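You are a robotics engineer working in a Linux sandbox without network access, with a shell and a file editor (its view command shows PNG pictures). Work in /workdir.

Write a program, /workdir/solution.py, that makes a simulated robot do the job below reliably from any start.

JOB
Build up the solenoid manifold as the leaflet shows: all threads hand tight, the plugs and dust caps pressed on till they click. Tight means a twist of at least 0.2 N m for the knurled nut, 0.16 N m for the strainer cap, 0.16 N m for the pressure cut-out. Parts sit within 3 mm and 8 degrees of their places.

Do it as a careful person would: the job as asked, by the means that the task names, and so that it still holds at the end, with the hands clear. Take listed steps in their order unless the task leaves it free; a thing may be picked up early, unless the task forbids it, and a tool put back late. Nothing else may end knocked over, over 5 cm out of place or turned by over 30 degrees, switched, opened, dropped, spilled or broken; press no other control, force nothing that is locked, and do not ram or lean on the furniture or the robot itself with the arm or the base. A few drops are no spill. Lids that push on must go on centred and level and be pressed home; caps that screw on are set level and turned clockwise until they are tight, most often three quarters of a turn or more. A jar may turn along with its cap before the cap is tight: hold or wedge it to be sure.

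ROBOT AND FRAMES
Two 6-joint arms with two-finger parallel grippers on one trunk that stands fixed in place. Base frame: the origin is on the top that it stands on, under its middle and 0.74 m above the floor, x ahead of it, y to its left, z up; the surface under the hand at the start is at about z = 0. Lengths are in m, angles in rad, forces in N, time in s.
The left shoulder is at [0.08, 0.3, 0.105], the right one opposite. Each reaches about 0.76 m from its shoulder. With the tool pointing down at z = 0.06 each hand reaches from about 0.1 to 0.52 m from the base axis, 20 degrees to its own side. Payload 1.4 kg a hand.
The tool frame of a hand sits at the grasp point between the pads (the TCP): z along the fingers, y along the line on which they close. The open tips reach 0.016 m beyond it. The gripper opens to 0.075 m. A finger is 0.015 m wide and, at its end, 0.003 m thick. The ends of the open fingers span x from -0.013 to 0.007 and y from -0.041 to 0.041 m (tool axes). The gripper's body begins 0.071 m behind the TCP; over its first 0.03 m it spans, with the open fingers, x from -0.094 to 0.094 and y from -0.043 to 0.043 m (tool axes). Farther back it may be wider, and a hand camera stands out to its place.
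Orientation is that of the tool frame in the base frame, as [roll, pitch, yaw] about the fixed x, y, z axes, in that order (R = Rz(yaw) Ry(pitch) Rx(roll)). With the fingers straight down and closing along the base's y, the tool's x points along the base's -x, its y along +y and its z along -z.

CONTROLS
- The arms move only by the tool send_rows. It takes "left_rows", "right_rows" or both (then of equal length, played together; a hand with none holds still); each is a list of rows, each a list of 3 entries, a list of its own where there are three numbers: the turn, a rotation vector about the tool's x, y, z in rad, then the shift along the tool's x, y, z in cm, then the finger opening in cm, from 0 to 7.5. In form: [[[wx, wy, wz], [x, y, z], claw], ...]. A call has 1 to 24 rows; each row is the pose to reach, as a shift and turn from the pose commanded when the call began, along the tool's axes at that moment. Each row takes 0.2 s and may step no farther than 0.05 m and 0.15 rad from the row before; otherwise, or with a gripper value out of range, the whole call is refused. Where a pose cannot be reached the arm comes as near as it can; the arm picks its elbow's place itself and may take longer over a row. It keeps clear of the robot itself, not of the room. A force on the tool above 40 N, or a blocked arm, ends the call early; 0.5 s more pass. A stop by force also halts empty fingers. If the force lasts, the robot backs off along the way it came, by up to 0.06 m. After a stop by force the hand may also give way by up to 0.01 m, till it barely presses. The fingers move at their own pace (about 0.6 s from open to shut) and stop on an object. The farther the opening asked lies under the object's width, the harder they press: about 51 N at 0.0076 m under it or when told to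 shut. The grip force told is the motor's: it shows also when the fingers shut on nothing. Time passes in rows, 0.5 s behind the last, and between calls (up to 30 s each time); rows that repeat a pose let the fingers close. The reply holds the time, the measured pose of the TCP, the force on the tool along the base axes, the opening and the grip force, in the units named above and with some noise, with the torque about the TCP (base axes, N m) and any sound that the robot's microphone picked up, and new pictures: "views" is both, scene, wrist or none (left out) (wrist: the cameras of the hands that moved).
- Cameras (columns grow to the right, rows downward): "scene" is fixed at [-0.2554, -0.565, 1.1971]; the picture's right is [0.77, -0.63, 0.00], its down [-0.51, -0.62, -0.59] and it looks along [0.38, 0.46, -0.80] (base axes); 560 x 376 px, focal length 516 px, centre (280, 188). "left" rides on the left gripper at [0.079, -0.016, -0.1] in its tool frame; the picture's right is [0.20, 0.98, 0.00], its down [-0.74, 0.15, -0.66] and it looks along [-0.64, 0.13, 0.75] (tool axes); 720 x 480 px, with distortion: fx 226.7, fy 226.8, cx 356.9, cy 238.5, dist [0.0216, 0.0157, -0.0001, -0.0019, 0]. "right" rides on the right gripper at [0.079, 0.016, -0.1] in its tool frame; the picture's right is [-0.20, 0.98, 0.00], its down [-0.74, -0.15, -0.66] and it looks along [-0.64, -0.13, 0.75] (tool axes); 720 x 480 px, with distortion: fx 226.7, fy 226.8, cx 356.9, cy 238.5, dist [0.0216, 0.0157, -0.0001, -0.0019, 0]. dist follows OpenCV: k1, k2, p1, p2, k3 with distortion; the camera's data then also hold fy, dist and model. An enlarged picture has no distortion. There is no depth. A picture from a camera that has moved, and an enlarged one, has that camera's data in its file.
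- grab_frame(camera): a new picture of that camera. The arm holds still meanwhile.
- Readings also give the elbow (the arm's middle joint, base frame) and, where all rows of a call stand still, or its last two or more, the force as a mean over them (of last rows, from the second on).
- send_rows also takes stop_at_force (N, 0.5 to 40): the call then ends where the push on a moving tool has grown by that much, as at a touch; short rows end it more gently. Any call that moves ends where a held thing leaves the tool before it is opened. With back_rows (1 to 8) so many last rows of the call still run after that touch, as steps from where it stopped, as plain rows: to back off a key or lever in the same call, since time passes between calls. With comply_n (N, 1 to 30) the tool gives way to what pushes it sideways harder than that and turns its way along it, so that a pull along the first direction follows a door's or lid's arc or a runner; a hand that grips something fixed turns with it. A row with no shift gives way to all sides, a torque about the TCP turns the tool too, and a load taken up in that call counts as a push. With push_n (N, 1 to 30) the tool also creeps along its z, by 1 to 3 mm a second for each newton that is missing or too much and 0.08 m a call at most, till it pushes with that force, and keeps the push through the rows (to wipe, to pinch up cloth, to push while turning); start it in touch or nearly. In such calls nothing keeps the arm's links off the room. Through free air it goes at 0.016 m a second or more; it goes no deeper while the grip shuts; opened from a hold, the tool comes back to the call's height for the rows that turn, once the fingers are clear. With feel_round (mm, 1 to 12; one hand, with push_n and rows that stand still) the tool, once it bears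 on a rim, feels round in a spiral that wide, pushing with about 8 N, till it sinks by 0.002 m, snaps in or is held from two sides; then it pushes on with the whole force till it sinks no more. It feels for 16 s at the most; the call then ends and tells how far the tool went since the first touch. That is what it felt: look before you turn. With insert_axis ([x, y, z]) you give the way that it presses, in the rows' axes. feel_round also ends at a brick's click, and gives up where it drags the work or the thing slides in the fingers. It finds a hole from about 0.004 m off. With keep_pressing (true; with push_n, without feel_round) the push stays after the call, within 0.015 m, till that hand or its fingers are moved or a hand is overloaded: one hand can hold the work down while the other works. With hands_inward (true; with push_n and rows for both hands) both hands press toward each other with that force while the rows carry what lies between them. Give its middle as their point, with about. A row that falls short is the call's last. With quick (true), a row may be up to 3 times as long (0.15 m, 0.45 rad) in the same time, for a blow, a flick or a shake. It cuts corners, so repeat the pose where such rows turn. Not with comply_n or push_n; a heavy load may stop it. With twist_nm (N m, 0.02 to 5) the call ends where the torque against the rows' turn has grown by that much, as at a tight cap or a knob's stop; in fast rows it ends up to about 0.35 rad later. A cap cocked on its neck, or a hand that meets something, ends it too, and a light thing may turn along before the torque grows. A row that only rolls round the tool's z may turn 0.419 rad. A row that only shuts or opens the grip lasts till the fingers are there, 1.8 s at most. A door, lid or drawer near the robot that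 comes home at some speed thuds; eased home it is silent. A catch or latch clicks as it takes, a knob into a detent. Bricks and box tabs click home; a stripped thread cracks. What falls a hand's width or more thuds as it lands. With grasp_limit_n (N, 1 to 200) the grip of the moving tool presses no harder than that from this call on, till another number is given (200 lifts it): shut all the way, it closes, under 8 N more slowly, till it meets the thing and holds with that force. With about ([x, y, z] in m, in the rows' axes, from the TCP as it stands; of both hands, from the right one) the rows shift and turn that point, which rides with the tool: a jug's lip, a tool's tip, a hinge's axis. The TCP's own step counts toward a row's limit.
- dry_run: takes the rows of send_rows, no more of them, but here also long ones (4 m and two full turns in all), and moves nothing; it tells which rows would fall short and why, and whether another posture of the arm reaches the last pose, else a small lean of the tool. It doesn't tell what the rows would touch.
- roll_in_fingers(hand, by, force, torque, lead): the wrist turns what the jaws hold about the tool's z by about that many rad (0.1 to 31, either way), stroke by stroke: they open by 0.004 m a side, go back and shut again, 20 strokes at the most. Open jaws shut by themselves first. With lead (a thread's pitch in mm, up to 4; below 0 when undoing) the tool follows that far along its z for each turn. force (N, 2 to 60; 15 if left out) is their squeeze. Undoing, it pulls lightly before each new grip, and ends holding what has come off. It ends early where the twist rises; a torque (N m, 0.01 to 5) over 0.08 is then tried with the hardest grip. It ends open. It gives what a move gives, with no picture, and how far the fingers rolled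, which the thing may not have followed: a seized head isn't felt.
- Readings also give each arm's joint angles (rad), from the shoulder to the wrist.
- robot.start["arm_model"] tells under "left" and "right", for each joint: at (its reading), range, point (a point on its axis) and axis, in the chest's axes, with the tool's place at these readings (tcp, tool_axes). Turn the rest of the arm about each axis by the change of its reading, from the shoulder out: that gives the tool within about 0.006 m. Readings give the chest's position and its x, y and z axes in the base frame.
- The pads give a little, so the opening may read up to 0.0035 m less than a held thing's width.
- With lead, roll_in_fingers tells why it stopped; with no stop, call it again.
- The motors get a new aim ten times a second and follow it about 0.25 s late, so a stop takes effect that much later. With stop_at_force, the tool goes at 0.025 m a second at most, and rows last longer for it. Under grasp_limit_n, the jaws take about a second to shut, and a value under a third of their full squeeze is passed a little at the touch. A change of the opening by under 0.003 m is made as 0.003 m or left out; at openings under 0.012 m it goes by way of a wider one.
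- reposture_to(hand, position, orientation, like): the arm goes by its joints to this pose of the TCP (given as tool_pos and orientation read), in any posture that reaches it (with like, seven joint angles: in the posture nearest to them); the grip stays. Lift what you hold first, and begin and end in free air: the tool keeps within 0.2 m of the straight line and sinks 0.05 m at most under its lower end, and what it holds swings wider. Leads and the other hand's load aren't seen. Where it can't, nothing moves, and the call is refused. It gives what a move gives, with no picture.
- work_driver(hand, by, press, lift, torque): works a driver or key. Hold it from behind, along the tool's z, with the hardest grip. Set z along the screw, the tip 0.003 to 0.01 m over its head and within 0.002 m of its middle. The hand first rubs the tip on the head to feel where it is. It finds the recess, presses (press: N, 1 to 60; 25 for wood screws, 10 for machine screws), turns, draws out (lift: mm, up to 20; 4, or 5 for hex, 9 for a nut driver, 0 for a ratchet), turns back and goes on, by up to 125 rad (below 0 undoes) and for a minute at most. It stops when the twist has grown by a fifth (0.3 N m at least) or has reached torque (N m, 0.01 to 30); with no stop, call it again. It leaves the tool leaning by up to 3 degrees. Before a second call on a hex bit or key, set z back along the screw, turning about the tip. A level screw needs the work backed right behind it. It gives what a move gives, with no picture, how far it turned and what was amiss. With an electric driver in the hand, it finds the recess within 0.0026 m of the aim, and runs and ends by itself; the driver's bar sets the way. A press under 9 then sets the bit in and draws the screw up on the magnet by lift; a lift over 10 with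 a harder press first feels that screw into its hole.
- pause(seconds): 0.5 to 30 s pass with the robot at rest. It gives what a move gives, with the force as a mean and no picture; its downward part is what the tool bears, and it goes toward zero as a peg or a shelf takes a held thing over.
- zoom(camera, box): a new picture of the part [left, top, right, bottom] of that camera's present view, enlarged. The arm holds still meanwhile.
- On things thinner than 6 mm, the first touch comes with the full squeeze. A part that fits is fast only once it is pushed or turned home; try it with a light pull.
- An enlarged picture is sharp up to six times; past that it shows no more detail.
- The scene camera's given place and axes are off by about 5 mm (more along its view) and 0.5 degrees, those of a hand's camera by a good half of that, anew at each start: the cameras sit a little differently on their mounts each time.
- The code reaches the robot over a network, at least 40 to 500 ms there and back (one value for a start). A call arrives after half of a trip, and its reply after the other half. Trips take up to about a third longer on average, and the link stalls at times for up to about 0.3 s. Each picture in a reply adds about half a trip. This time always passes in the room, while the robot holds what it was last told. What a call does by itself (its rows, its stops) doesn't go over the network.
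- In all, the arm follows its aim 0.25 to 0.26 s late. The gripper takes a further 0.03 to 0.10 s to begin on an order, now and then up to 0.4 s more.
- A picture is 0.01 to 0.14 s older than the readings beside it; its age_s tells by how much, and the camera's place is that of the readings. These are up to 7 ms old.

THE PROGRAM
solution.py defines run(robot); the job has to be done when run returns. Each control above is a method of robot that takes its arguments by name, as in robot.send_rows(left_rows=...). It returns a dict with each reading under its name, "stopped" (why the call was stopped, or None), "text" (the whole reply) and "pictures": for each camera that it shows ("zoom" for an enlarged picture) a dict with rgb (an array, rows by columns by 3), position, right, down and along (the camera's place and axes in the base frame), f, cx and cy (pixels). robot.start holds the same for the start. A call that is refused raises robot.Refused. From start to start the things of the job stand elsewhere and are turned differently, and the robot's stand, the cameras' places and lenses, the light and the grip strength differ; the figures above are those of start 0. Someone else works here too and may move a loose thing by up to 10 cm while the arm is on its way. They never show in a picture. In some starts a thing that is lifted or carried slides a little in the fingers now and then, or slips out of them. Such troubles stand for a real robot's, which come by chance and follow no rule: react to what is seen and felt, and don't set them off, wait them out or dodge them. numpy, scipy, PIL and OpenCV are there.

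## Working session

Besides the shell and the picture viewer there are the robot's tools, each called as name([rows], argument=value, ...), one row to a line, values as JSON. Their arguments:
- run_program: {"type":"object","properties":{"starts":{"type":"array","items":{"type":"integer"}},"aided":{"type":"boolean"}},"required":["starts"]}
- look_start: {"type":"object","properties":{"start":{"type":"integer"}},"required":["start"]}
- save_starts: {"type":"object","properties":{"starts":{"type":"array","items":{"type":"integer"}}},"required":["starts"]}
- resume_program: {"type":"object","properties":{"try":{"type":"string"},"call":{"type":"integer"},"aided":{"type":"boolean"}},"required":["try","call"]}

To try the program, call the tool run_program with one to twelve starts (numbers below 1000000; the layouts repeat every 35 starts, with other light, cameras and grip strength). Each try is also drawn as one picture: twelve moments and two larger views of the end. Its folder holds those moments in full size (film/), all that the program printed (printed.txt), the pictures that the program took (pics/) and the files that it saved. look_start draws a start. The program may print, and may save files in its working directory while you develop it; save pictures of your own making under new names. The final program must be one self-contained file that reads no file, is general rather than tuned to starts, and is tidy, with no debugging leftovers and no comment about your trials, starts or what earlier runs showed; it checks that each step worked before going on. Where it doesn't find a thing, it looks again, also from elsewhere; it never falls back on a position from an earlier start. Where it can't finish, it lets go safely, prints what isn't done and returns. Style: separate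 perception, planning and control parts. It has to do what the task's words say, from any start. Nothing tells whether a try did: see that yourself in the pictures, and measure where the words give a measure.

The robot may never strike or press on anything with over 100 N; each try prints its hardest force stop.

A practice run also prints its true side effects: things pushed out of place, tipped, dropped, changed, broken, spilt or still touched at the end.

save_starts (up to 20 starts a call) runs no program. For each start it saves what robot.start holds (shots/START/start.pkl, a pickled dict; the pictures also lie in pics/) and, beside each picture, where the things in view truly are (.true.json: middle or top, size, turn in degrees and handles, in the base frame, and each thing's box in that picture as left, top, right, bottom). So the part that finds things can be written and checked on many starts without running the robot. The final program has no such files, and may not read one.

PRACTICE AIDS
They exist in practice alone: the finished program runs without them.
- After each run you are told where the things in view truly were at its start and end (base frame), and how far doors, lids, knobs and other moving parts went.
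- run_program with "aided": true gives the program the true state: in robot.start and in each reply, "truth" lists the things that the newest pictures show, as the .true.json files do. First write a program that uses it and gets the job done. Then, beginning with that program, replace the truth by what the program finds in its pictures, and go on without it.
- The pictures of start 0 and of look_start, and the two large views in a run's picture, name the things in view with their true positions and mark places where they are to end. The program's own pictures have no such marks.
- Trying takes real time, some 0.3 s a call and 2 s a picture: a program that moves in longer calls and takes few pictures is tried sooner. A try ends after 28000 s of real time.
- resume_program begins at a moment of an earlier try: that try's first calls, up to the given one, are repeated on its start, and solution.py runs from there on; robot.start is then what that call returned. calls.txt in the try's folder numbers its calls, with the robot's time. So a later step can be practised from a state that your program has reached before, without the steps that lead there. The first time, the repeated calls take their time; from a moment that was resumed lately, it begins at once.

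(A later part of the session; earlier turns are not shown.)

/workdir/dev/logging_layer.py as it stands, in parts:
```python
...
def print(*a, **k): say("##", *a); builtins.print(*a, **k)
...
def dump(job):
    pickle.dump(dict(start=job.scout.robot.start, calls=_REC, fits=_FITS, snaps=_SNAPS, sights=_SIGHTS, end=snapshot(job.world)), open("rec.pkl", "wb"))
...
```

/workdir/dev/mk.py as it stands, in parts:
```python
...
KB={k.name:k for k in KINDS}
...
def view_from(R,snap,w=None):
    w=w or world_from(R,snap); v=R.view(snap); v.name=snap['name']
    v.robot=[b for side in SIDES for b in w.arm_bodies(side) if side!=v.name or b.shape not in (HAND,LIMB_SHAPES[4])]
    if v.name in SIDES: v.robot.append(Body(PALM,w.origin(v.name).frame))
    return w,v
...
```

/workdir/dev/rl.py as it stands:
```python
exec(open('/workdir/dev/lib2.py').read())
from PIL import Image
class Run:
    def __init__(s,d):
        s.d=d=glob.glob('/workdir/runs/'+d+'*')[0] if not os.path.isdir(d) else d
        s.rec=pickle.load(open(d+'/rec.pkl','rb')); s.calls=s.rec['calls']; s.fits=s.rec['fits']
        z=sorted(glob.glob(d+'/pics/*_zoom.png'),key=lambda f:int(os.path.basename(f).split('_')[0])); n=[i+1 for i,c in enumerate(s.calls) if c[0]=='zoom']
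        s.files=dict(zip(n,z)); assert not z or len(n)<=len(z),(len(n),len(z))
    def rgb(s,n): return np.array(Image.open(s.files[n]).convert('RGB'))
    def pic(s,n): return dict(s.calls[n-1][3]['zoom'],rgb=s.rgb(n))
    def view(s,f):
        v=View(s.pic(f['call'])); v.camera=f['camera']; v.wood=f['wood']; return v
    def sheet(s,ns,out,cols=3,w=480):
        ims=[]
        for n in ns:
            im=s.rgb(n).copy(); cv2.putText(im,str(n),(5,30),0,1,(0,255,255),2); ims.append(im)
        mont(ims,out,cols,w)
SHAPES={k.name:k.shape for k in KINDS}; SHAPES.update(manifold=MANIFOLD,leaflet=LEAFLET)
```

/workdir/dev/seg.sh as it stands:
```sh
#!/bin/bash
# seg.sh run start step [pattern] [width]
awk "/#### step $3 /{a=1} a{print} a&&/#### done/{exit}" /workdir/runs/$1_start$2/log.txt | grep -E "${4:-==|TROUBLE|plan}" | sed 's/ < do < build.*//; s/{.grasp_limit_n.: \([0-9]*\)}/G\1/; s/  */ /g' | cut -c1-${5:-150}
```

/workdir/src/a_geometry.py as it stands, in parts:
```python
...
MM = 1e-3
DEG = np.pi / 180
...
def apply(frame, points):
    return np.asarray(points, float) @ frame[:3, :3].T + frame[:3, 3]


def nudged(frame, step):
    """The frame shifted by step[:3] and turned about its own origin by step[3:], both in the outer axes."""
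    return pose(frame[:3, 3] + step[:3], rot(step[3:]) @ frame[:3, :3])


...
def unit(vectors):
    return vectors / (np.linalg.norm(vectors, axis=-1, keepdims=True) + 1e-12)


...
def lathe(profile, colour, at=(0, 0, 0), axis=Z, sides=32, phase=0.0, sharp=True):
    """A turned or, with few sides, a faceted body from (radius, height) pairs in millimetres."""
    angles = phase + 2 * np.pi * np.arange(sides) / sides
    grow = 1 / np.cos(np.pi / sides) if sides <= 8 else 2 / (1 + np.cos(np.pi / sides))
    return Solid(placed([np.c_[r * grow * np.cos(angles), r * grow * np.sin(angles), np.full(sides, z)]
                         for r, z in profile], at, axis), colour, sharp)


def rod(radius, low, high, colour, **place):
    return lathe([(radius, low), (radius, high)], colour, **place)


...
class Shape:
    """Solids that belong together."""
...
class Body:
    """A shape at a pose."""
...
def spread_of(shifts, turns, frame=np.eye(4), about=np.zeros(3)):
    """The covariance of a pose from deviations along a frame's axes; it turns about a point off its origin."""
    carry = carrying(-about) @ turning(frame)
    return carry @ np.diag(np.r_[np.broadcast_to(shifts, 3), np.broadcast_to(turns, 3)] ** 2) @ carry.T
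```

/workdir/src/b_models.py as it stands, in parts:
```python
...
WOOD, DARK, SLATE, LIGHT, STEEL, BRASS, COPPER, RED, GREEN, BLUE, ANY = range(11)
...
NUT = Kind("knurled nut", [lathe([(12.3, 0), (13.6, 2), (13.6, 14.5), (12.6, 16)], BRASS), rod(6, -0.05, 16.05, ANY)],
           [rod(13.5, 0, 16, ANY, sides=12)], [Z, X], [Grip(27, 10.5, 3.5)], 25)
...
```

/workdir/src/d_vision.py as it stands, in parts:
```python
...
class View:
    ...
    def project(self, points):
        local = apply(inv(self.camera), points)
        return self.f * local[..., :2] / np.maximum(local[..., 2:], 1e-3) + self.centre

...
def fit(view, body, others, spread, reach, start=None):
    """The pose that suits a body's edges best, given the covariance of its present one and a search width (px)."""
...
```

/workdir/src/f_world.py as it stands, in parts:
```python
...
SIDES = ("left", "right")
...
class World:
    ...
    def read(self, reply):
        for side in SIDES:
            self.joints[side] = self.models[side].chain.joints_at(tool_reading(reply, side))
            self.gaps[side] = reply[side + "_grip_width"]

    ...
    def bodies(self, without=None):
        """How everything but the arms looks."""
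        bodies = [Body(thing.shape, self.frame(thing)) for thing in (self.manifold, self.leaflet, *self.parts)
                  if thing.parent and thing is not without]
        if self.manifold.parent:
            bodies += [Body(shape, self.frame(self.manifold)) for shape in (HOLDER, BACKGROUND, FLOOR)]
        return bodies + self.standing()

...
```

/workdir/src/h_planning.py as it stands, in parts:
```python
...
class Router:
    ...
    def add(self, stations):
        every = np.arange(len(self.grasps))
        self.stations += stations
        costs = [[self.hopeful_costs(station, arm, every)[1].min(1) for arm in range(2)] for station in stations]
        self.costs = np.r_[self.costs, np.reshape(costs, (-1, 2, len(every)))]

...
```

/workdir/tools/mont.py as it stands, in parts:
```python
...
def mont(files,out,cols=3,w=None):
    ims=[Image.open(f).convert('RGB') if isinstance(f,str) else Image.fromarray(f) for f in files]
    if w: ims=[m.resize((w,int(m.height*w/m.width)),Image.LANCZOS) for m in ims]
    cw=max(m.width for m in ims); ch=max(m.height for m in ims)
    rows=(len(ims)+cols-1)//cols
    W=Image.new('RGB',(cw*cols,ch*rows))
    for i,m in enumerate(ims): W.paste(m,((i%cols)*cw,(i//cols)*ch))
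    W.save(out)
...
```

View /workdir/pics/a.png

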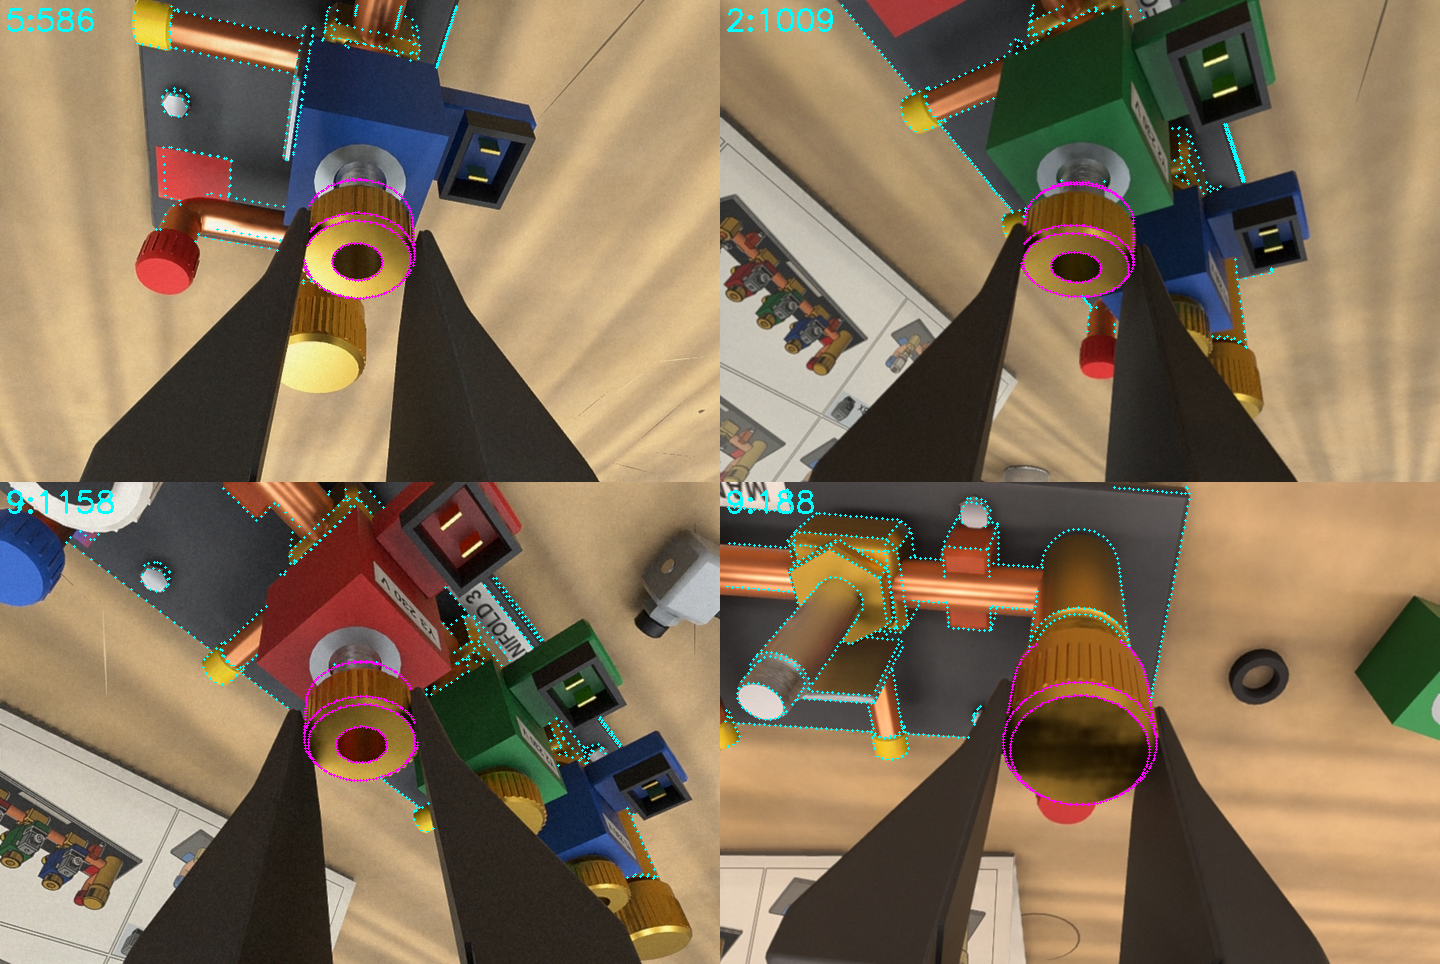

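```bash
cd /workdir && cat > /tmp/bias.py <<'E'
exec(open('/workdir/dev/mk.py').read())
import collections
B=collections.defaultdict(lambda: collections.defaultdict(list))
for d in sorted(glob.glob('/workdir/runs/027_start*')):
    R=Run(d)
    for f in R.fits:
        if f['shape'] in KB and f['name']!='scene' and f['quality']>0.5:
            near=min((t for t in f['things'] if t[0]==f['shape']),key=lambda t:np.linalg.norm(t[2][:3,3]-f['frame'][:3,3]),default=None)
            if near is None: continue
            mid=apply(f['frame'],SHAPES[f['shape']].middle); sight=mid-f['camera'][:3,3]
            pred=apply(nudged(f['frame'],-f['step']),SHAPES[f['shape']].middle)
            key=(f['shape'],'hand' if near[1] in SIDES else near[1],'up' if f['frame'][2,2]>0.9 else 'other')
            B[key][d.split('start')[1]].append(100*(mid-pred)@sight/(sight@sight))
for k in sorted(B):
    if k[1]=='bench': print(k,'%.2f'%np.median(np.concatenate(list(B[k].values()))),' '.join('%s:%.1f'%(s,np.median(v)) for s,v in B[k].items()))
E
python3 /tmp/bias.py; for r in runs/027_start*; do awk -v r=$(basename $r) '/#### step/{s=$3" "$4" "$5} /AT caught/{c++} /AT lower|TROUBLE/{if(c) printf "%s %s n%d %s; ", r, s, c, ($2=="lower"?"ok":"FAIL"); c=0}' $r/log.txt; done | sed 's/027_start//g'
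```

```text
('blue coil', 'bench', 'up') -0.01 0:-0.1 1:-0.0 12:-0.1 13:-0.4 2:-0.1 3:0.2 4:0.2 5:-0.6 6:-0.5 7:0.5 8:0.3 9:-0.1
('blue dust cap', 'bench', 'up') -0.14 0:-0.6 1:-0.2 12:-0.4 13:-0.0 2:-0.5 3:-0.3 4:-0.6 5:-0.3 6:0.3 7:-0.1 8:-0.0 9:0.2
('coil plug', 'bench', 'other') 0.05 0:-0.2 1:0.0 12:-0.1 13:-0.1 2:0.1 3:0.2 4:0.0 5:0.1 6:0.0 7:0.2 8:-0.1 9:-0.2
('coil plug', 'bench', 'up') 0.13 0:0.2 1:0.1 12:0.2 13:0.1 2:0.1 3:0.1 4:0.3 5:0.2 6:0.2 7:0.2 8:-0.0 9:0.2
('green coil', 'bench', 'up') 0.12 0:0.1 1:-0.1 12:-0.5 13:0.3 2:0.5 3:0.8 4:-0.1 5:0.2 6:0.9 7:0.2 8:1.0 9:-0.1
('knurled nut', 'bench', 'other') -0.32 13:-0.3
('knurled nut', 'bench', 'up') -1.06 0:-1.4 1:-1.0 12:-1.0 13:-0.7 2:-1.3 3:-0.5 4:-1.6 5:-1.0 6:-1.2 7:-1.2 8:-1.0 9:-0.6
('mesh strainer', 'bench', 'up') 0.04 0:0.5 1:0.0 12:0.0 13:-0.1 2:-0.5 3:-0.3 4:0.2 5:-0.4 6:0.3 7:-0.1 8:0.6 9:0.3
('pressure cut-out', 'bench', 'other') -0.17 0:0.4 1:-0.4 12:-0.3 13:-0.4 2:0.0 3:-0.1 4:-0.5 5:-0.2 6:0.3 7:-0.0 8:-0.3 9:-0.3
('pressure cut-out', 'bench', 'up') -0.65 0:-0.4 1:-1.5 12:-0.6 13:-0.6 2:-0.7 3:-0.9 4:-0.5 5:-0.4 6:-0.5 7:-0.8 8:-1.0 9:-0.7
('red coil', 'bench', 'up') 0.16 0:0.2 1:0.4 12:0.6 13:-0.6 2:0.3 3:0.2 4:0.2 5:0.5 6:0.0 7:0.2 8:-0.1 9:0.1
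('red dust cap', 'bench', 'up') -0.01 0:-0.6 1:0.3 12:-0.2 13:0.2 2:0.5 3:-0.4 4:0.6 5:-0.2 6:-0.2 7:0.1 8:0.3 9:-0.6
('seal ring', 'bench', 'up') -0.06 0:-0.1 1:0.0 12:-0.1 13:0.0 2:0.0 3:0.2 4:-0.1 5:-0.1 6:-0.1 7:-0.1 8:-0.1 9:-0.1
('strainer cap', 'bench', 'up') -0.13 0:-0.1 1:-0.2 12:0.1 13:-0.3 2:-0.3 3:0.1 4:-0.1 5:-0.0 6:-0.2 7:-0.4 8:-0.1 9:0.6
0 16 coil plug n1 ok; 1 4 strainer cap n1 ok; 1 13 knurled nut n1 ok; 1 16 coil plug n1 ok; 12 6 seal ring n3 FAIL; 13 7 seal ring n3 FAIL; 13 12 knurled nut n3 ok; 2 8 seal ring n2 ok; 2 8 seal ring n3 ok; 2 13 knurled nut n3 FAIL; 2 14 knurled nut n2 ok; 3 4 strainer cap n2 ok; 3 7 seal ring n1 ok; 3 15 coil plug n2 ok; 4 14 knurled nut n2 ok; 4 17 coil plug n1 ok; 5 12 knurled nut n3 FAIL; 5 12 knurled nut n3 FAIL; 5 15 coil plug n1 ok; 6 6 seal ring n3 FAIL; 6 15 coil plug n1 ok; 7 12 knurled nut n1 ok; 7 14 knurled nut n1 ok; 7 17 coil plug n2 ok; 8 3 blue dust n1 ok; 8 6 seal ring n1 ok; 8 13 knurled nut n1 ok; 9 4 strainer cap n3 FAIL; 9 8 seal ring n1 ok; 9 14 knurled nut n3 FAIL; 9 14 knurled nut n3 FAIL; 
```

```bash
cd /workdir && cat > /tmp/nutfit.py <<'E'
exec(open('/workdir/dev/mk.py').read())
D=[]
for d in sorted(glob.glob('/workdir/runs/027_start*')):
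    R=Run(d); seen=set(); n={'bench':0,'hand':0}
    for f in R.fits:
        if f['shape']=='knurled nut' and f['name']!='scene' and f['quality']>0.5 and f['count']>250 and f['call'] not in seen:
            near=min((t for t in f['things'] if t[0]==f['shape']),key=lambda t:np.linalg.norm(t[2][:3,3]-f['frame'][:3,3]))
            k='hand' if near[1] in SIDES else near[1]
            if k in n:
                n[k]+=1; seen.add(f['call'])
                if n[k]%4==2:
                    w,v=view_from(R,f); D.append((k,v,f['frame'],nudged(f['frame'],-f['step']),[o for o in w.bodies() if o.shape is not NUT.shape]))
print(len(D))
def trial(solids):
    S=Shape(solids); out={}
    for k,v,F,P,O in D:
        sp=spread_of(5*MM,np.array([1,1,0.3])*DEG); r=fit(v,Body(S,F),O,sp,6)
        mid=apply(r.frame,(0,0,.008)); s=mid-v.eye
        out.setdefault(k,[]).append((r.quality,100*(mid-apply(P if k=='bench' else F,(0,0,.008)))@s/(s@s)))
    return ' '.join('%s q%.3f b%.2f'%(k,*np.mean(o,0)) for k,o in out.items())
def nut(r0=12.3,z0=2,r=13.6,z1=14.5,r1=12.6,h=6,top=16): return [lathe([(r0,0),(r,z0),(r,z1),(r1,top)],BRASS),rod(h,-0.05,top+.05,ANY)]
base=dict(r0=12.3,z0=2,r=13.6,z1=14.5,r1=12.6,h=6)
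print(trial(nut(**base)))
for k,d in (('r0',.4),('z0',.6),('r',.2),('z1',.5),('r1',.3),('h',.3)):
    for s in (-1,1): print(k,base[k]+s*d,trial(nut(**{**base,k:base[k]+s*d})))
pickle.dump(None,open('/tmp/x.pkl','wb'))
E
time python3 /tmp/nutfit.py
```

```text
75
bench q0.700 b-1.39 hand q0.586 b-0.39
r0 11.9 bench q0.704 b-1.39 hand q0.605 b-0.39
r0 12.700000000000001 bench q0.709 b-1.40 hand q0.612 b-0.44
z0 1.4 bench q0.693 b-1.44 hand q0.603 b-0.53
z0 2.6 bench q0.735 b-1.31 hand q0.623 b-0.23
r 13.4 bench q0.657 b-1.77 hand q0.576 b-0.67
r 13.799999999999999 bench q0.720 b-0.96 hand q0.600 b-0.32
z1 14.0 bench q0.679 b-1.73 hand q0.587 b-0.84
z1 15.0 bench q0.710 b-1.18 hand q0.621 b-0.66
r1 12.299999999999999 bench q0.700 b-2.47 hand q0.570 b-1.71
r1 12.9 bench q0.697 b0.08 hand q0.583 b0.98
h 5.7 bench q0.677 b-1.68 hand q0.538 b-0.78
h 6.3 bench q0.593 b-1.43 hand q0.546 b0.03
real	0m34.286s
user	0m33.641s
sys	0m0.513s
```

```bash
cd /workdir && python3 - <<'E'
s=open('/tmp/nutfit.py').read().split("base=dict")[0]
exec(s)
def score(p):
    t=trial(nut(**p)); x=t.split(); d=dict(zip(x[::3],zip(x[1::3],x[2::3])))
    return sum(float(v[0][1:]) for v in d.values())-0.03*float(d['bench'][1][1:])**2,t
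p=dict(r0=12.7,z0=2.6,r=13.85,z1=14.9,r1=12.8,h=6.0); best,t=score(p); print(p,t)
for scale in (1,0.5):
  for k,d in (('r0',.4),('z0',.6),('r',.15),('z1',.4),('r1',.15),('h',.12)):
    for sg in (1,-1):
        moved=False
        while True:
            q={**p,k:round(p[k]+sg*d*scale,2)}; sc,t=score(q)
            if sc<=best+0.002: break
            p,best,moved=q,sc,True; print(p,t)
        if moved: break
E
```

```text
75
{'r0': 12.7, 'z0': 2.6, 'r': 13.85, 'z1': 14.9, 'r1': 12.8, 'h': 6.0} bench q0.751 b0.22 hand q0.643 b0.63
{'r0': 12.7, 'z0': 3.2, 'r': 13.85, 'z1': 14.9, 'r1': 12.8, 'h': 6.0} bench q0.782 b0.27 hand q0.650 b0.68
{'r0': 12.7, 'z0': 3.8, 'r': 13.85, 'z1': 14.9, 'r1': 12.8, 'h': 6.0} bench q0.789 b0.18 hand q0.660 b0.66
{'r0': 12.7, 'z0': 4.4, 'r': 13.85, 'z1': 14.9, 'r1': 12.8, 'h': 6.0} bench q0.786 b0.07 hand q0.666 b0.57
{'r0': 12.7, 'z0': 4.4, 'r': 14.0, 'z1': 14.9, 'r1': 12.8, 'h': 6.0} bench q0.791 b0.42 hand q0.669 b1.01
{'r0': 12.7, 'z0': 4.4, 'r': 14.0, 'z1': 14.9, 'r1': 12.8, 'h': 6.12} bench q0.797 b0.65 hand q0.686 b1.22
{'r0': 12.5, 'z0': 4.4, 'r': 14.0, 'z1': 14.9, 'r1': 12.8, 'h': 6.12} bench q0.809 b0.66 hand q0.702 b1.28
{'r0': 12.3, 'z0': 4.4, 'r': 14.0, 'z1': 14.9, 'r1': 12.8, 'h': 6.12} bench q0.820 b0.65 hand q0.720 b1.32
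{'r0': 12.1, 'z0': 4.4, 'r': 14.0, 'z1': 14.9, 'r1': 12.8, 'h': 6.12} bench q0.831 b0.66 hand q0.745 b1.26
{'r0': 11.9, 'z0': 4.4, 'r': 14.0, 'z1': 14.9, 'r1': 12.8, 'h': 6.12} bench q0.839 b0.65 hand q0.760 b1.24
{'r0': 11.7, 'z0': 4.4, 'r': 14.0, 'z1': 14.9, 'r1': 12.8, 'h': 6.12} bench q0.847 b0.66 hand q0.774 b1.20
{'r0': 11.5, 'z0': 4.4, 'r': 14.0, 'z1': 14.9, 'r1': 12.8, 'h': 6.12} bench q0.853 b0.67 hand q0.786 b1.14
{'r0': 11.3, 'z0': 4.4, 'r': 14.0, 'z1': 14.9, 'r1': 12.8, 'h': 6.12} bench q0.854 b0.65 hand q0.797 b1.11
{'r0': 11.1, 'z0': 4.4, 'r': 14.0, 'z1': 14.9, 'r1': 12.8, 'h': 6.12} bench q0.856 b0.63 hand q0.804 b1.08
{'r0': 10.9, 'z0': 4.4, 'r': 14.0, 'z1': 14.9, 'r1': 12.8, 'h': 6.12} bench q0.857 b0.62 hand q0.813 b1.07
{'r0': 10.9, 'z0': 4.7, 'r': 14.0, 'z1': 14.9, 'r1': 12.8, 'h': 6.12} bench q0.864 b0.39 hand q0.803 b0.70
```

```bash
cd /workdir && python3 - <<'E'
exec(open('/workdir/dev/mk.py').read())
ims=[]
for s in (13,7,5):
    R=Run('/workdir/runs/027_start%d'%s); c=[]
    for f in R.fits:
        if f['shape']=='knurled nut' and f['name']!='scene' and f['quality']>0.35:
            sight=f['frame'][:3,3]-f['camera'][:3,3]; c.append((abs(unit(sight)@f['frame'][:3,2])+np.linalg.norm(sight),f))
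    seen=set()
    for _,f in sorted(c,key=lambda x:x[0]):
        if f['call'] in seen: continue
        seen.add(f['call']); v=R.view(f); m=apply(f['frame'],(0,0,.008)); p=v.project(m); h=0.028*v.scale(m)
        M=np.array([[150/h,0,150-p[0]*150/h],[0,150/h,150-p[1]*150/h]]); im=cv2.warpAffine(v.rgb,M,(300,300),flags=cv2.INTER_CUBIC)
        cv2.putText(im,'%d:%d'%(s,f['call']),(5,20),0,.6,(0,255,255),2); ims.append(im)
        if len(seen)==5: break
mont(ims,'pics/a.png',5,300)
E
```

```text
(no output)
```

View /workdir/pics/a.png

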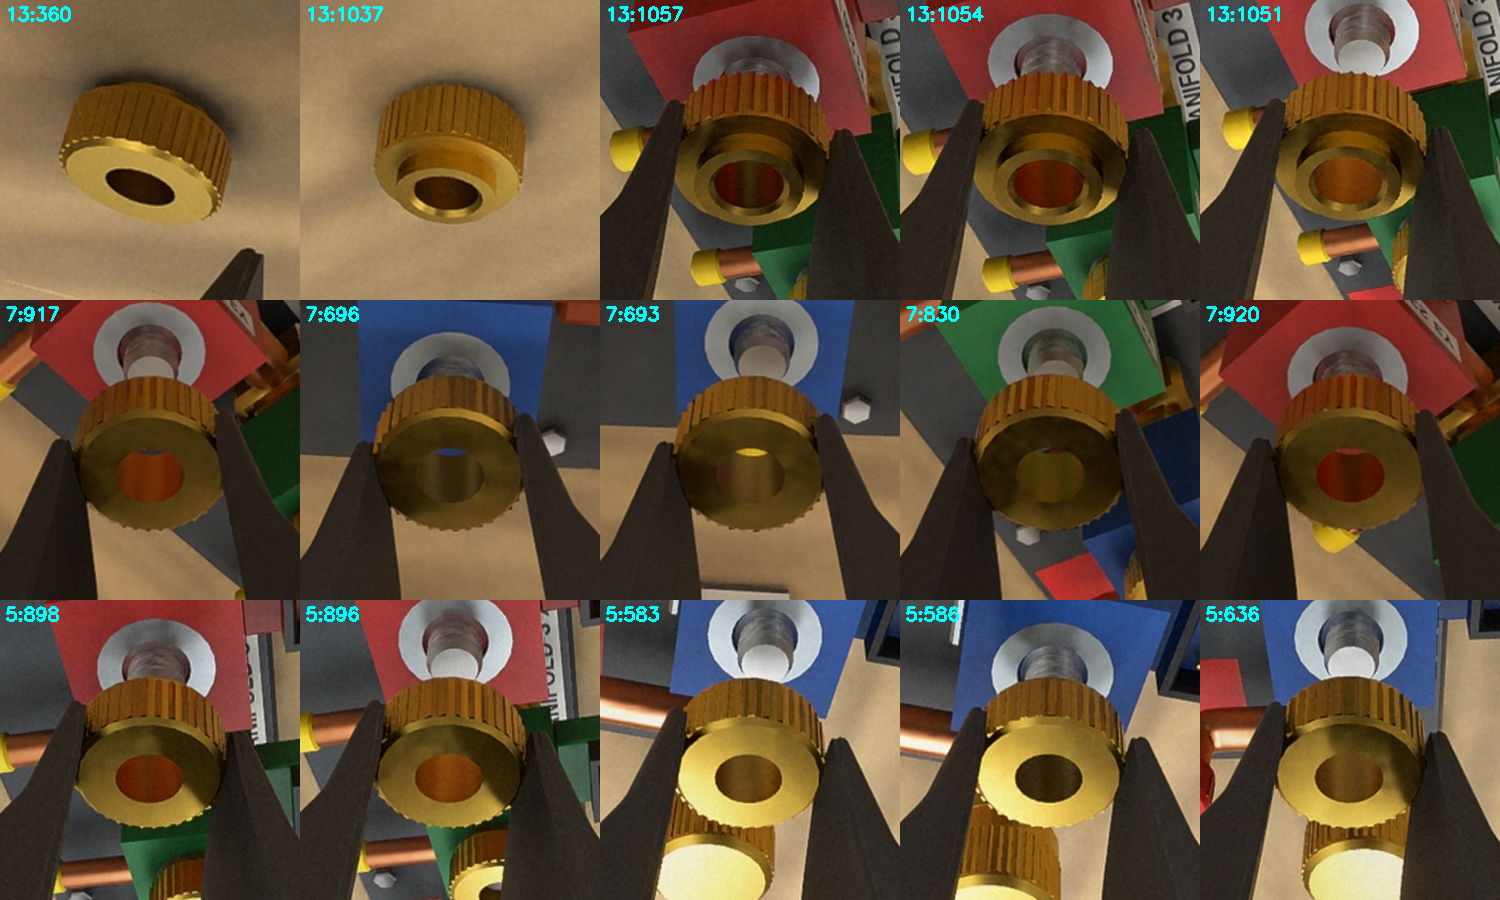

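```bash
cd /workdir && P='== (gra|fit|set|sea|look)|TROUBLE|AT (low|cau|stir|stroke True)|SEATED|presence|cand.*nut|done'; dev/seg.sh 027 13 14 "$P" 700 | sed 's/TRUTH.*\(knurled nut \[\)/TRUTH \1/' | cut -c1-170; grep -o "knurled nut \[[^;]*" runs/027_start13/log.txt | tail -3
```

```text
 cand 992 [ 42. -90.] knurled nut up [0. 0. 1.] m586 q0.60 cpu 0.3
== grasp knurled nut [ 40.2 -84.9 8. ] 2061s
== set_down knurled nut [122.4 87.8 52.7] 2083s
 cand 1011 [123. 87.] knurled nut up [0. 0. 1.] m583 q0.59 cpu 0.4
== grasp knurled nut [121.3 88.5 8.1] 2094s
!! TROUBLE stopped in row 6 (left hand): the held thing left the tool; the commanded pose is now the measured o < send < travel < carry < bring
== search {} ['knurled nut']
 cand 1026 [123. 60.] knurled nut up [1. 0. 1.] m662 q0.59 LEAN cpu 1.0
 cand 1035 [306. 123.] knurled nut up [0. 0. 1.] m42 q0.00 cpu 0.2
== searched; missing []
 cand 1037 [122. 60.] knurled nut up [0. 0. 1.] m541 q0.40 cpu 1.0
== grasp knurled nut [123.6 60.3 8. ] 2128s
== fit_on knurled nut [357.7 183.2 131.5] 2151s
 AT lower [ -0.6 1. 103.6] tilt [ 0.2 -0.6] turn 0.00
 AT lower [ -1.1 0.9 103.7] tilt [ 0.2 -0.9] turn -0.00
== looks_seated knurled nut [357.1 184.1 104. ] 2190s
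 SEATED knurled nut True [72.1 -0.2 99. ] [ 0.1 0.5 -0. ] sd 0.8 TRUTH knurled nut [0.358, 0.182, 0.11] y64.0 t180 [0.102, 0.118]
== grasp knurled nut [356.9 184. 107. ] 2190s
== fit_on knurled nut [357.1 184.3 107.8] 2207s
 AT lower [-0.4 -0.1 99.8] tilt [ 0.4 -0.4] turn -0.00
!! TROUBLE stopped in row 17 (left hand): the torque grew by the amount asked; the commanded pose is now the me < send < follow < stroke < screw < fit_on
 AT stroke True [-1.1 -0.3 95.2] tilt [-0.5 -0.7] turn 1.99
!! TROUBLE stopped in row 3 (left hand): the torque grew by the amount asked; the commanded pose is now the mea < send < follow < stroke < screw < fit_on
 AT stroke True [ 0.4 0.3 96.9] tilt [ 0.3 -0.6] turn 0.04
!! TROUBLE stopped in row 3 (left hand): the torque grew by the amount asked; the commanded pose is now the mea < send < follow < stroke < screw < fit_on
 AT stroke True [-0.4 1. 95.6] tilt [ 0.3 -0.3] turn 0.03
!! TROUBLE stopped in row 3 (left hand): the torque grew by the amount asked; the commanded pose is now the mea < send < follow < stroke < screw < fit_on
 AT stroke True [-0.3 0.9 96.1] tilt [ 0.1 -0.3] turn 0.02
!! TROUBLE stopped in row 3 (left hand): the torque grew by the amount asked; the commanded pose is now the mea < send < follow < stroke < screw < fit_on
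 AT stroke True [ 0.3 0.3 96. ] tilt [ 0.1 -0.1] turn 0.03
!! TROUBLE stopped in row 3 (left hand): the torque grew by the amount asked; the commanded pose is now the mea < send < follow < stroke < screw < fit_on
 AT stroke True [ 0.5 0.4 95.9] tilt [-0. -0.] turn 0.03
!! TROUBLE stopped in row 3 (left hand): the torque grew by the amount asked; the commanded pose is now the mea < send < follow < stroke < screw < fit_on
 AT stroke True [ 0.6 0.6 96.3] tilt [ 0.1 -0.3] turn 0.03
!! TROUBLE stopped in row 3 (left hand): the torque grew by the amount asked; the commanded pose is now the mea < send < follow < stroke < screw < fit_on
 AT stroke True [ 1.2 -0.1 94.4] tilt [-0.1 0.2] turn 0.03
!! TROUBLE stopped in row 3 (left hand): the torque grew by the amount asked; the commanded pose is now the mea < send < follow < stroke < screw < fit_on
 AT stroke True [ 0.3 0.8 97.2] tilt [-0. -0.2] turn 0.03
!! TROUBLE stopped in row 3 (left hand): the torque grew by the amount asked; the commanded pose is now the mea < send < follow < stroke < screw < fit_on
 AT stroke True [-1.1 1.9 95.9] tilt [ 0.1 -0.5] turn 0.04
!! TROUBLE stopped in row 3 (left hand): the torque grew by the amount asked; the commanded pose is now the mea < send < follow < stroke < screw < fit_on
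 AT stroke True [ 1.2 -0.1 95.9] tilt [-0.3 -0.1] turn 0.04
!! TROUBLE stopped in row 3 (left hand): the torque grew by the amount asked; the commanded pose is now the mea < send < follow < stroke < screw < fit_on
 AT stroke True [ 0.8 0.4 95.7] tilt [-0.3 -0.2] turn 0.03
!! TROUBLE stopped in row 3 (left hand): the torque grew by the amount asked; the commanded pose is now the mea < send < follow < stroke < screw < fit_on
 AT stroke True [-0.1 0.7 96.3] tilt [0.4 0.1] turn 0.03
!! TROUBLE stopped in row 3 (left hand): the torque grew by the amount asked; the commanded pose is now the mea < send < follow < stroke < screw < fit_on
 AT stroke True [ 0.6 0.5 95.1] tilt [ 0. -0.] turn 0.04
!! TROUBLE stopped in row 3 (left hand): the torque grew by the amount asked; the commanded pose is now the mea < send < follow < stroke < screw < fit_on
 AT stroke True [ 1.1 -0.2 97. ] tilt [-0.3 -0.4] turn 0.04
!! TROUBLE stopped in row 3 (left hand): the torque grew by the amount asked; the commanded pose is now the mea < send < follow < stroke < screw < fit_on
 AT stroke True [ 0.8 0.6 96.1] tilt [-0.3 -0.4] turn 0.04
!! TROUBLE stopped in row 3 (left hand): the torque grew by the amount asked; the commanded pose is now the mea < send < follow < stroke < screw < fit_on
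 AT stroke True [ 0.1 0.6 95.3] tilt [ 0.1 -0.1] turn 0.04
!! TROUBLE stopped in row 3 (left hand): the torque grew by the amount asked; the commanded pose is now the mea < send < follow < stroke < screw < fit_on
 AT stroke True [ 0.4 0.5 96.7] tilt [-0.1 -0.1] turn 0.04
!! TROUBLE stopped in row 3 (left hand): the torque grew by the amount asked; the commanded pose is now the mea < send < follow < stroke < screw < fit_on
 AT stroke True [ 0.1 1.1 95.3] tilt [ 0. -0.4] turn 0.04
!! TROUBLE stopped in row 3 (left hand): the torque grew by the amount asked; the commanded pose is now the mea < send < follow < stroke < screw < fit_on
 AT stroke True [ 0.6 0.6 97.3] tilt [-0.1 -0.2] turn 0.06
!! TROUBLE stopped in row 3 (left hand): the torque grew by the amount asked; the commanded pose is now the mea < send < follow < stroke < screw < fit_on
 AT stroke True [ 0. 1. 95.1] tilt [-0.1 -0.5] turn 0.04
!! TROUBLE stopped in row 3 (left hand): the torque grew by the amount asked; the commanded pose is now the mea < send < follow < stroke < screw < fit_on
 AT stroke True [-0.7 1.4 95.6] tilt [ 0. -0.2] turn 0.05
!! TROUBLE stopped in row 3 (left hand): the torque grew by the amount asked; the commanded pose is now the mea < send < follow < stroke < screw < fit_on
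 AT stroke True [-0.6 1.4 95.8] tilt [-0. -0.4] turn 0.05
!! TROUBLE stopped in row 3 (left hand): the torque grew by the amount asked; the commanded pose is now the mea < send < follow < stroke < screw < fit_on
 AT stroke True [ 0.8 0.1 97.6] tilt [-0.3 -0.3] turn 0.06
!! TROUBLE stopped in row 3 (left hand): the torque grew by the amount asked; the commanded pose is now the mea < send < follow < stroke < screw < fit_on
 AT stroke True [-0.2 1.2 95.8] tilt [ 0.1 -0.3] turn 0.05
!! TROUBLE stopped in row 3 (left hand): the torque grew by the amount asked; the commanded pose is now the mea < send < follow < stroke < screw < fit_on
 AT stroke True [ 1.1 0.5 96.3] tilt [-0.2 -0.2] turn 0.06
!! TROUBLE stopped in row 3 (left hand): the torque grew by the amount asked; the commanded pose is now the mea < send < follow < stroke < screw < fit_on
 AT stroke True [-0.4 1.3 95.5] tilt [-0.1 -0.5] turn 0.06
!! TROUBLE stopped in row 3 (left hand): the torque grew by the amount asked; the commanded pose is now the mea < send < follow < stroke < screw < fit_on
 AT stroke True [ 0. 0.4 97.3] tilt [-0.1 -0.3] turn 0.07
!! TROUBLE stopped in row 3 (left hand): the torque grew by the amount asked; the commanded pose is now the mea < send < follow < stroke < screw < fit_on
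 AT stroke True [ 0.2 0.8 96.5] tilt [-0.2 -0.4] turn 0.06
!! TROUBLE stopped in row 3 (left hand): the torque grew by the amount asked; the commanded pose is now the mea < send < follow < stroke < screw < fit_on
 AT stroke True [-0.4 1.1 96.2] tilt [-0.1 -0.4] turn 0.06
!! TROUBLE stopped in row 3 (left hand): the torque grew by the amount asked; the commanded pose is now the mea < send < follow < stroke < screw < fit_on
 AT stroke True [-0. 0.7 96.2] tilt [-0.1 -0.4] turn 0.06
!! TROUBLE stopped in row 3 (left hand): the torque grew by the amount asked; the commanded pose is now the mea < send < follow < stroke < screw < fit_on
 AT stroke True [ 0.1 0.5 97.3] tilt [-0.3 -0.4] turn 0.07
!! TROUBLE stopped in row 3 (left hand): the torque grew by the amount asked; the commanded pose is now the mea < send < follow < stroke < screw < fit_on
 AT stroke True [ 0.2 1. 96. ] tilt [-0.3 -0.5] turn 0.08
!! TROUBLE stopped in row 3 (left hand): the torque grew by the amount asked; the commanded pose is now the mea < send < follow < stroke < screw < fit_on
 AT stroke True [-1.3 1.9 95.7] tilt [ 0.1 -0.4] turn 0.07
!! TROUBLE stopped in row 3 (left hand): the torque grew by the amount asked; the commanded pose is now the mea < send < follow < stroke < screw < fit_on
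 AT stroke True [ 0.6 0.2 96.4] tilt [-0.4 -0.2] turn 0.07
!! TROUBLE stopped in row 3 (left hand): the torque grew by the amount asked; the commanded pose is now the mea < send < follow < stroke < screw < fit_on
 AT stroke True [ 0.6 0.3 95.6] tilt [-0. -0.5] turn 0.07
!! TROUBLE stopped in row 3 (left hand): the torque grew by the amount asked; the commanded pose is now the mea < send < follow < stroke < screw < fit_on
 AT stroke True [-1.4 2.2 95.9] tilt [ 0.2 -0.4] turn 0.07
!! TROUBLE stopped in row 3 (left hand): the torque grew by the amount asked; the commanded pose is now the mea < send < follow < stroke < screw < fit_on
 AT stroke True [-0.3 1. 96.5] tilt [-0.1 -0.4] turn 0.07
!! TROUBLE stopped in row 3 (left hand): the torque grew by the amount asked; the commanded pose is now the mea < send < follow < stroke < screw < fit_on
 AT stroke True [-1.2 1.6 96.6] tilt [ 0.4 -0.6] turn 0.07
!! TROUBLE stopped in row 3 (left hand): the torque grew by the amount asked; the commanded pose is now the mea < send < follow < stroke < screw < fit_on
 AT stroke True [ 0.7 0.4 96.1] tilt [-0.4 -0.2] turn 0.08
!! TROUBLE stopped in row 3 (left hand): the torque grew by the amount asked; the commanded pose is now the mea < send < follow < stroke < screw < fit_on
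 AT stroke True [-0.1 1.1 96.4] tilt [-0.3 -0.6] turn 0.08
!! TROUBLE stopped in row 3 (left hand): the torque grew by the amount asked; the commanded pose is now the mea < send < follow < stroke < screw < fit_on
 AT stroke True [-0.1 0.8 96.3] tilt [-0.3 -0.2] turn 0.08
!! TROUBLE stopped in row 3 (left hand): the torque grew by the amount asked; the commanded pose is now the mea < send < follow < stroke < screw < fit_on
 AT stroke True [ 0.1 0.7 96.6] tilt [-0.5 -0.1] turn 0.09
!! TROUBLE stopped in row 3 (left hand): the torque grew by the amount asked; the commanded pose is now the mea < send < follow < stroke < screw < fit_on
 AT stroke True [-0.1 1.1 96.1] tilt [-0.5 -0.4] turn 0.09
!! TROUBLE stopped in row 3 (left hand): the torque grew by the amount asked; the commanded pose is now the mea < send < follow < stroke < screw < fit_on
 AT stroke True [ 0.4 0.8 96.2] tilt [-0.3 -0.5] turn 0.09
!! TROUBLE stopped in row 3 (left hand): the torque grew by the amount asked; the commanded pose is now the mea < send < follow < stroke < screw < fit_on
 AT stroke True [-0.1 1. 96.3] tilt [-0.2 0. ] turn 0.09
!! TROUBLE stopped in row 4 (left hand): the torque grew by the amount asked; the commanded pose is now the mea < send < follow < stroke < screw < fit_on
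 AT stroke True [-0. 1.4 97.8] tilt [ 0.1 -0.7] turn 0.11
!! TROUBLE stopped in row 3 (left hand): the torque grew by the amount asked; the commanded pose is now the mea < send < follow < stroke < screw < fit_on
 AT stroke True [ 0.2 0.7 95.9] tilt [-0.4 -0.4] turn 0.09
!! TROUBLE stopped in row 3 (left hand): the torque grew by the amount asked; the commanded pose is now the mea < send < follow < stroke < screw < fit_on
 AT stroke True [-0.7 1.4 96.5] tilt [-0. -0.5] turn 0.09
!! TROUBLE stopped in row 3 (left hand): the torque grew by the amount asked; the commanded pose is now the mea < send < follow < stroke < screw < fit_on
 AT stroke True [ 0.4 0.3 95.9] tilt [-0.4 -0.1] turn 0.09
!! TROUBLE stopped in row 3 (left hand): the torque grew by the amount asked; the commanded pose is now the mea < send < follow < stroke < screw < fit_on
 AT stroke True [-0.2 0.8 96.1] tilt [-0.2 -0.1] turn 0.10
!! TROUBLE stopped in row 3 (left hand): the torque grew by the amount asked; the commanded pose is now the mea < send < follow < stroke < screw < fit_on
 AT stroke True [-1.2 1.7 96. ] tilt [ 0.1 -0.6] turn 0.10
== looks_seated knurled nut [357.2 184.1 104. ] 3210s
 SEATED knurled nut True [72.2 -0.4 94.5] [0.2 0.1 0. ] sd 1.0 TRUTH knurled nut [0.358, 0.182, 0.104] y77.0 t180 [0.096, 0.112]
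== grasp knurled nut [356.7 184.1 102.5] 3210s
 presence knurled nut 0.70
 presence knurled nut 0.69
== fit_on knurled nut [356.8 184. 102.5] 3228s
 AT lower [ 0.1 -0.3 94.7] tilt [0.1 0.1] turn -0.00
!! TROUBLE stopped in row 4 (left hand): the torque grew by the amount asked; the commanded pose is now the mea < send < follow < stroke < screw < fit_on
 AT stroke True [-1.2 1.6 94.5] tilt [-0.1 -0.6] turn 0.22
 AT stroke True [-1. 2.6 93.4] tilt [-0.1 -1. ] turn 0.39
== looks_seated knurled nut [357.1 184.1 104. ] 3244s
 presence knurled nut 0.63
 SEATED knurled nut True [72. 0. 96.] [0. 0. 0.] sd 4.0 TRUTH knurled nut [0.358, 0.182, 0.104] y77.0 t180 [0.096, 0.112]
#### done knurled nut True cpu 22
knurled nut [356.8 184.  102.5] 3228s
knurled nut [357.1 184.1 104. ] 3244s
knurled nut [0.358, 0.182, 0.104] y77.0 t180 [0.096, 0.112]
```

```bash
cd /workdir && dev/seg.sh 027 13 14 . 140 | awk '/AT stroke True/{n++} n>=5&&n<6' | grep -v miss; for r in runs/027_start*; do echo -n "$(basename $r | cut -c5-): "; awk '/#### step/{s=$3} / send /{l=$0} /AT stroke/{ if(l !~ /twist_nm/){ match(l,/ g [0-9.]+/); g=substr(l,RSTART+3,RLENGTH-3); match(l,/T \[[^]]*\]/); t=substr(l,RSTART,RLENGTH); n=split(t,a,/[ \]]/); printf "%s:%s(g%d) ", s, a[n-1], g}}' $r/log.txt | cut -c1-200; echo; done | grep .
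```

```text
 AT stroke True [ 0.3 0.3 96. ] tilt [ 0.1 -0.1] turn 0.03
[1172 2468s] send l 1 gap 35.2 g 0.1 F [2.3, -0.4, 0.5] T [0.04, 0.04, -0.04] 
[1173 2470s] send l 3 gap 35.2 g 0.1 F [0.6, -0.6, -0.2] T [0.01, 0.0, -0.02] 
[1174 2471s] send l 1 G40 gap 26.4 g 36.1 F [-4.9, 1.4, -1.1] T [0.06, 0.0, 0.02] 
 AT regrip [ 0.8 -0.3 95.2] tilt [0.2 0.3] turn 0.01
[1175 2474s] send l 11 gap 26.4 g 36.3 F [-2.1, -0.8, 0.5] T [0.12, 0.05, 0.08] 
 AT stroke False [ 0.7 -0. 95.2] tilt [-0.3 -0.3] turn 0.43
[1176 2475s] send l 1 gap 35.2 g 0.2 F [-0.8, 0.8, -0.2] T [-0.03, -0.01, 0.02] 
[1177 2477s] send l 6 gap 35.2 g 0.1 F [1.7, -0.5, 0.2] T [0.03, -0.02, 0.01] 
[1178 2479s] send l 1 G30 gap 26.4 g 30.5 F [-4.7, 0.5, -0.5] T [0.04, 0.04, -0.01] 
 AT regrip [-0.1 -0.8 96.2] tilt [-0.2 0.4] turn 0.01
[1179 2480s] send l 24 {'twist_nm': 0.26} gap 26.4 g 30.9 F [0.7, 0.6, 0.0] T [-0.02, 0.0, -0.03] stopped in row 3 (left hand): the torque g
!! TROUBLE stopped in row 3 (left hand): the torque grew by the amount asked; the commanded pose is now the mea < send < follow < stroke < s
start0: 4:(g0) 4:0.41(g37) 5:(g0) 5:0.77(g35) 12:(g0) 12:0.47(g36) 13:(g0) 13:0.18(g38) 13:(g0) 13:0.18(g37) 13:(g0) 13:0.1(g36) 13:(g0) 13:0.13(g40) 13:(g0) 13:0.14(g39) 13:(g0) 13:0.15(g36) 13:(g0) 13:0.18(
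start1: 4:(g0) 4:0.33(g34) 5:(g0) 5:0.63(g44) 12:(g0) 12:0.07(g36) 12:(g0) 12:0.03(g36) 12:(g0) 12:0.05(g37) 12:(g0) 12:0.04(g36) 12:(g0) 12:0.07(g37) 12:(g0) 12:0.07(g37) 12:(g0) 12:0.09(g37) 12:(g0) 12:0.07
start12: 4:(g0) 4:0.43(g34) 5:(g0) 5:0.33(g30) 12:(g0) 12:0.4(g36) 13:(g0) 13:0.4(g34) 14:(g0) 14:0.38(g33) 
start13: 4:(g0) 4:0.37(g37) 5:(g0) 5:0.9(g41) 12:(g0) 12:0.4(g33) 13:(g0) 13:0.42(g33) 14:(g0) 14:0.17(g34) 14:(g0) 14:0.17(g35) 14:(g0) 14:0.09(g35) 14:(g0) 14:0.07(g36) 14:(g0) 14:0.08(g36) 14:(g0) 14:0.08(g
start2: 4:(g0) 4:0.53(g36) 5:(g0) 5:0.17(g36) 5:(g0) 5:0.19(g37) 5:(g0) 5:0.16(g33) 5:(g0) 5:0.18(g35) 5:(g0) 5:0.15(g36) 5:(g0) 5:0.17(g32) 5:(g0) 5:0.13(g32) 5:(g0) 5:0.19(g34) 5:(g0) 5:0.26(g33) 5:(g0) 5:0
start3: 4:(g0) 4:0.47(g32) 5:(g0) 5:0.79(g32) 12:(g0) 12:0.48(g34) 13:(g0) 13:0.38(g34) 14:(g0) 14:0.42(g31) 
start4: 4:(g0) 4:0.36(g32) 5:(g0) 5:0.18(g32) 5:(g0) 5:0.19(g31) 5:(g0) 5:0.16(g28) 5:(g0) 5:0.21(g28) 5:(g0) 5:0.21(g28) 5:(g0) 5:0.19(g28) 5:(g0) 5:0.18(g32) 5:(g0) 5:0.28(g30) 12:(g0) 12:0.14(g33) 12:(g0) 
start5: 4:(g0) 4:0.39(g34) 5:(g0) 5:0.72(g35) 12:(g0) 12:0.31(g34) 13:(g0) 13:0.34(g34) 14:(g0) 14:0.35(g32) 
start6: 4:(g0) 4:0.39(g31) 5:(g0) 5:0.25(g31) 5:(g0) 5:0.2(g30) 5:(g0) 5:0.19(g31) 5:(g0) 5:0.18(g31) 5:(g0) 5:0.2(g30) 5:(g0) 5:0.25(g32) 5:(g0) 5:0.23(g31) 5:(g0) 5:0.27(g31) 12:(g0) 12:0.18(g33) 12:(g0) 12
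start7: 4:(g0) 4:0.44(g33) 5:(g0) 5:0.82(g31) 12:(g0) 12:0.38(g32) 13:(g0) 13:0.51(g31) 14:(g0) 14:0.39(g33) 
start8: 4:(g0) 4:0.37(g34) 5:(g0) 5:0.77(g33) 12:(g0) 12:0.34(g31) 13:(g0) 13:0.28(g38) 14:(g0) 14:0.21(g36) 14:(g0) 14:0.2(g37) 14:(g0) 14:0.2(g36) 14:(g0) 14:0.2(g36) 14:(g0) 14:0.25(g37) 14:(g0) 14:0.2(g37
start9: 4:(g0) 4:0.39(g31) 5:(g0) 5:0.82(g33) 12:(g0) 12:0.38(g31) 13:(g0) 13:0.23(g30) 13:(g0) 13:0.22(g31) 13:(g0) 13:0.15(g32) 13:(g0) 13:0.12(g32) 13:(g0) 13:0.05(g32) 13:(g0) 13:0.09(g32) 13:(g0) 13:0.08
```

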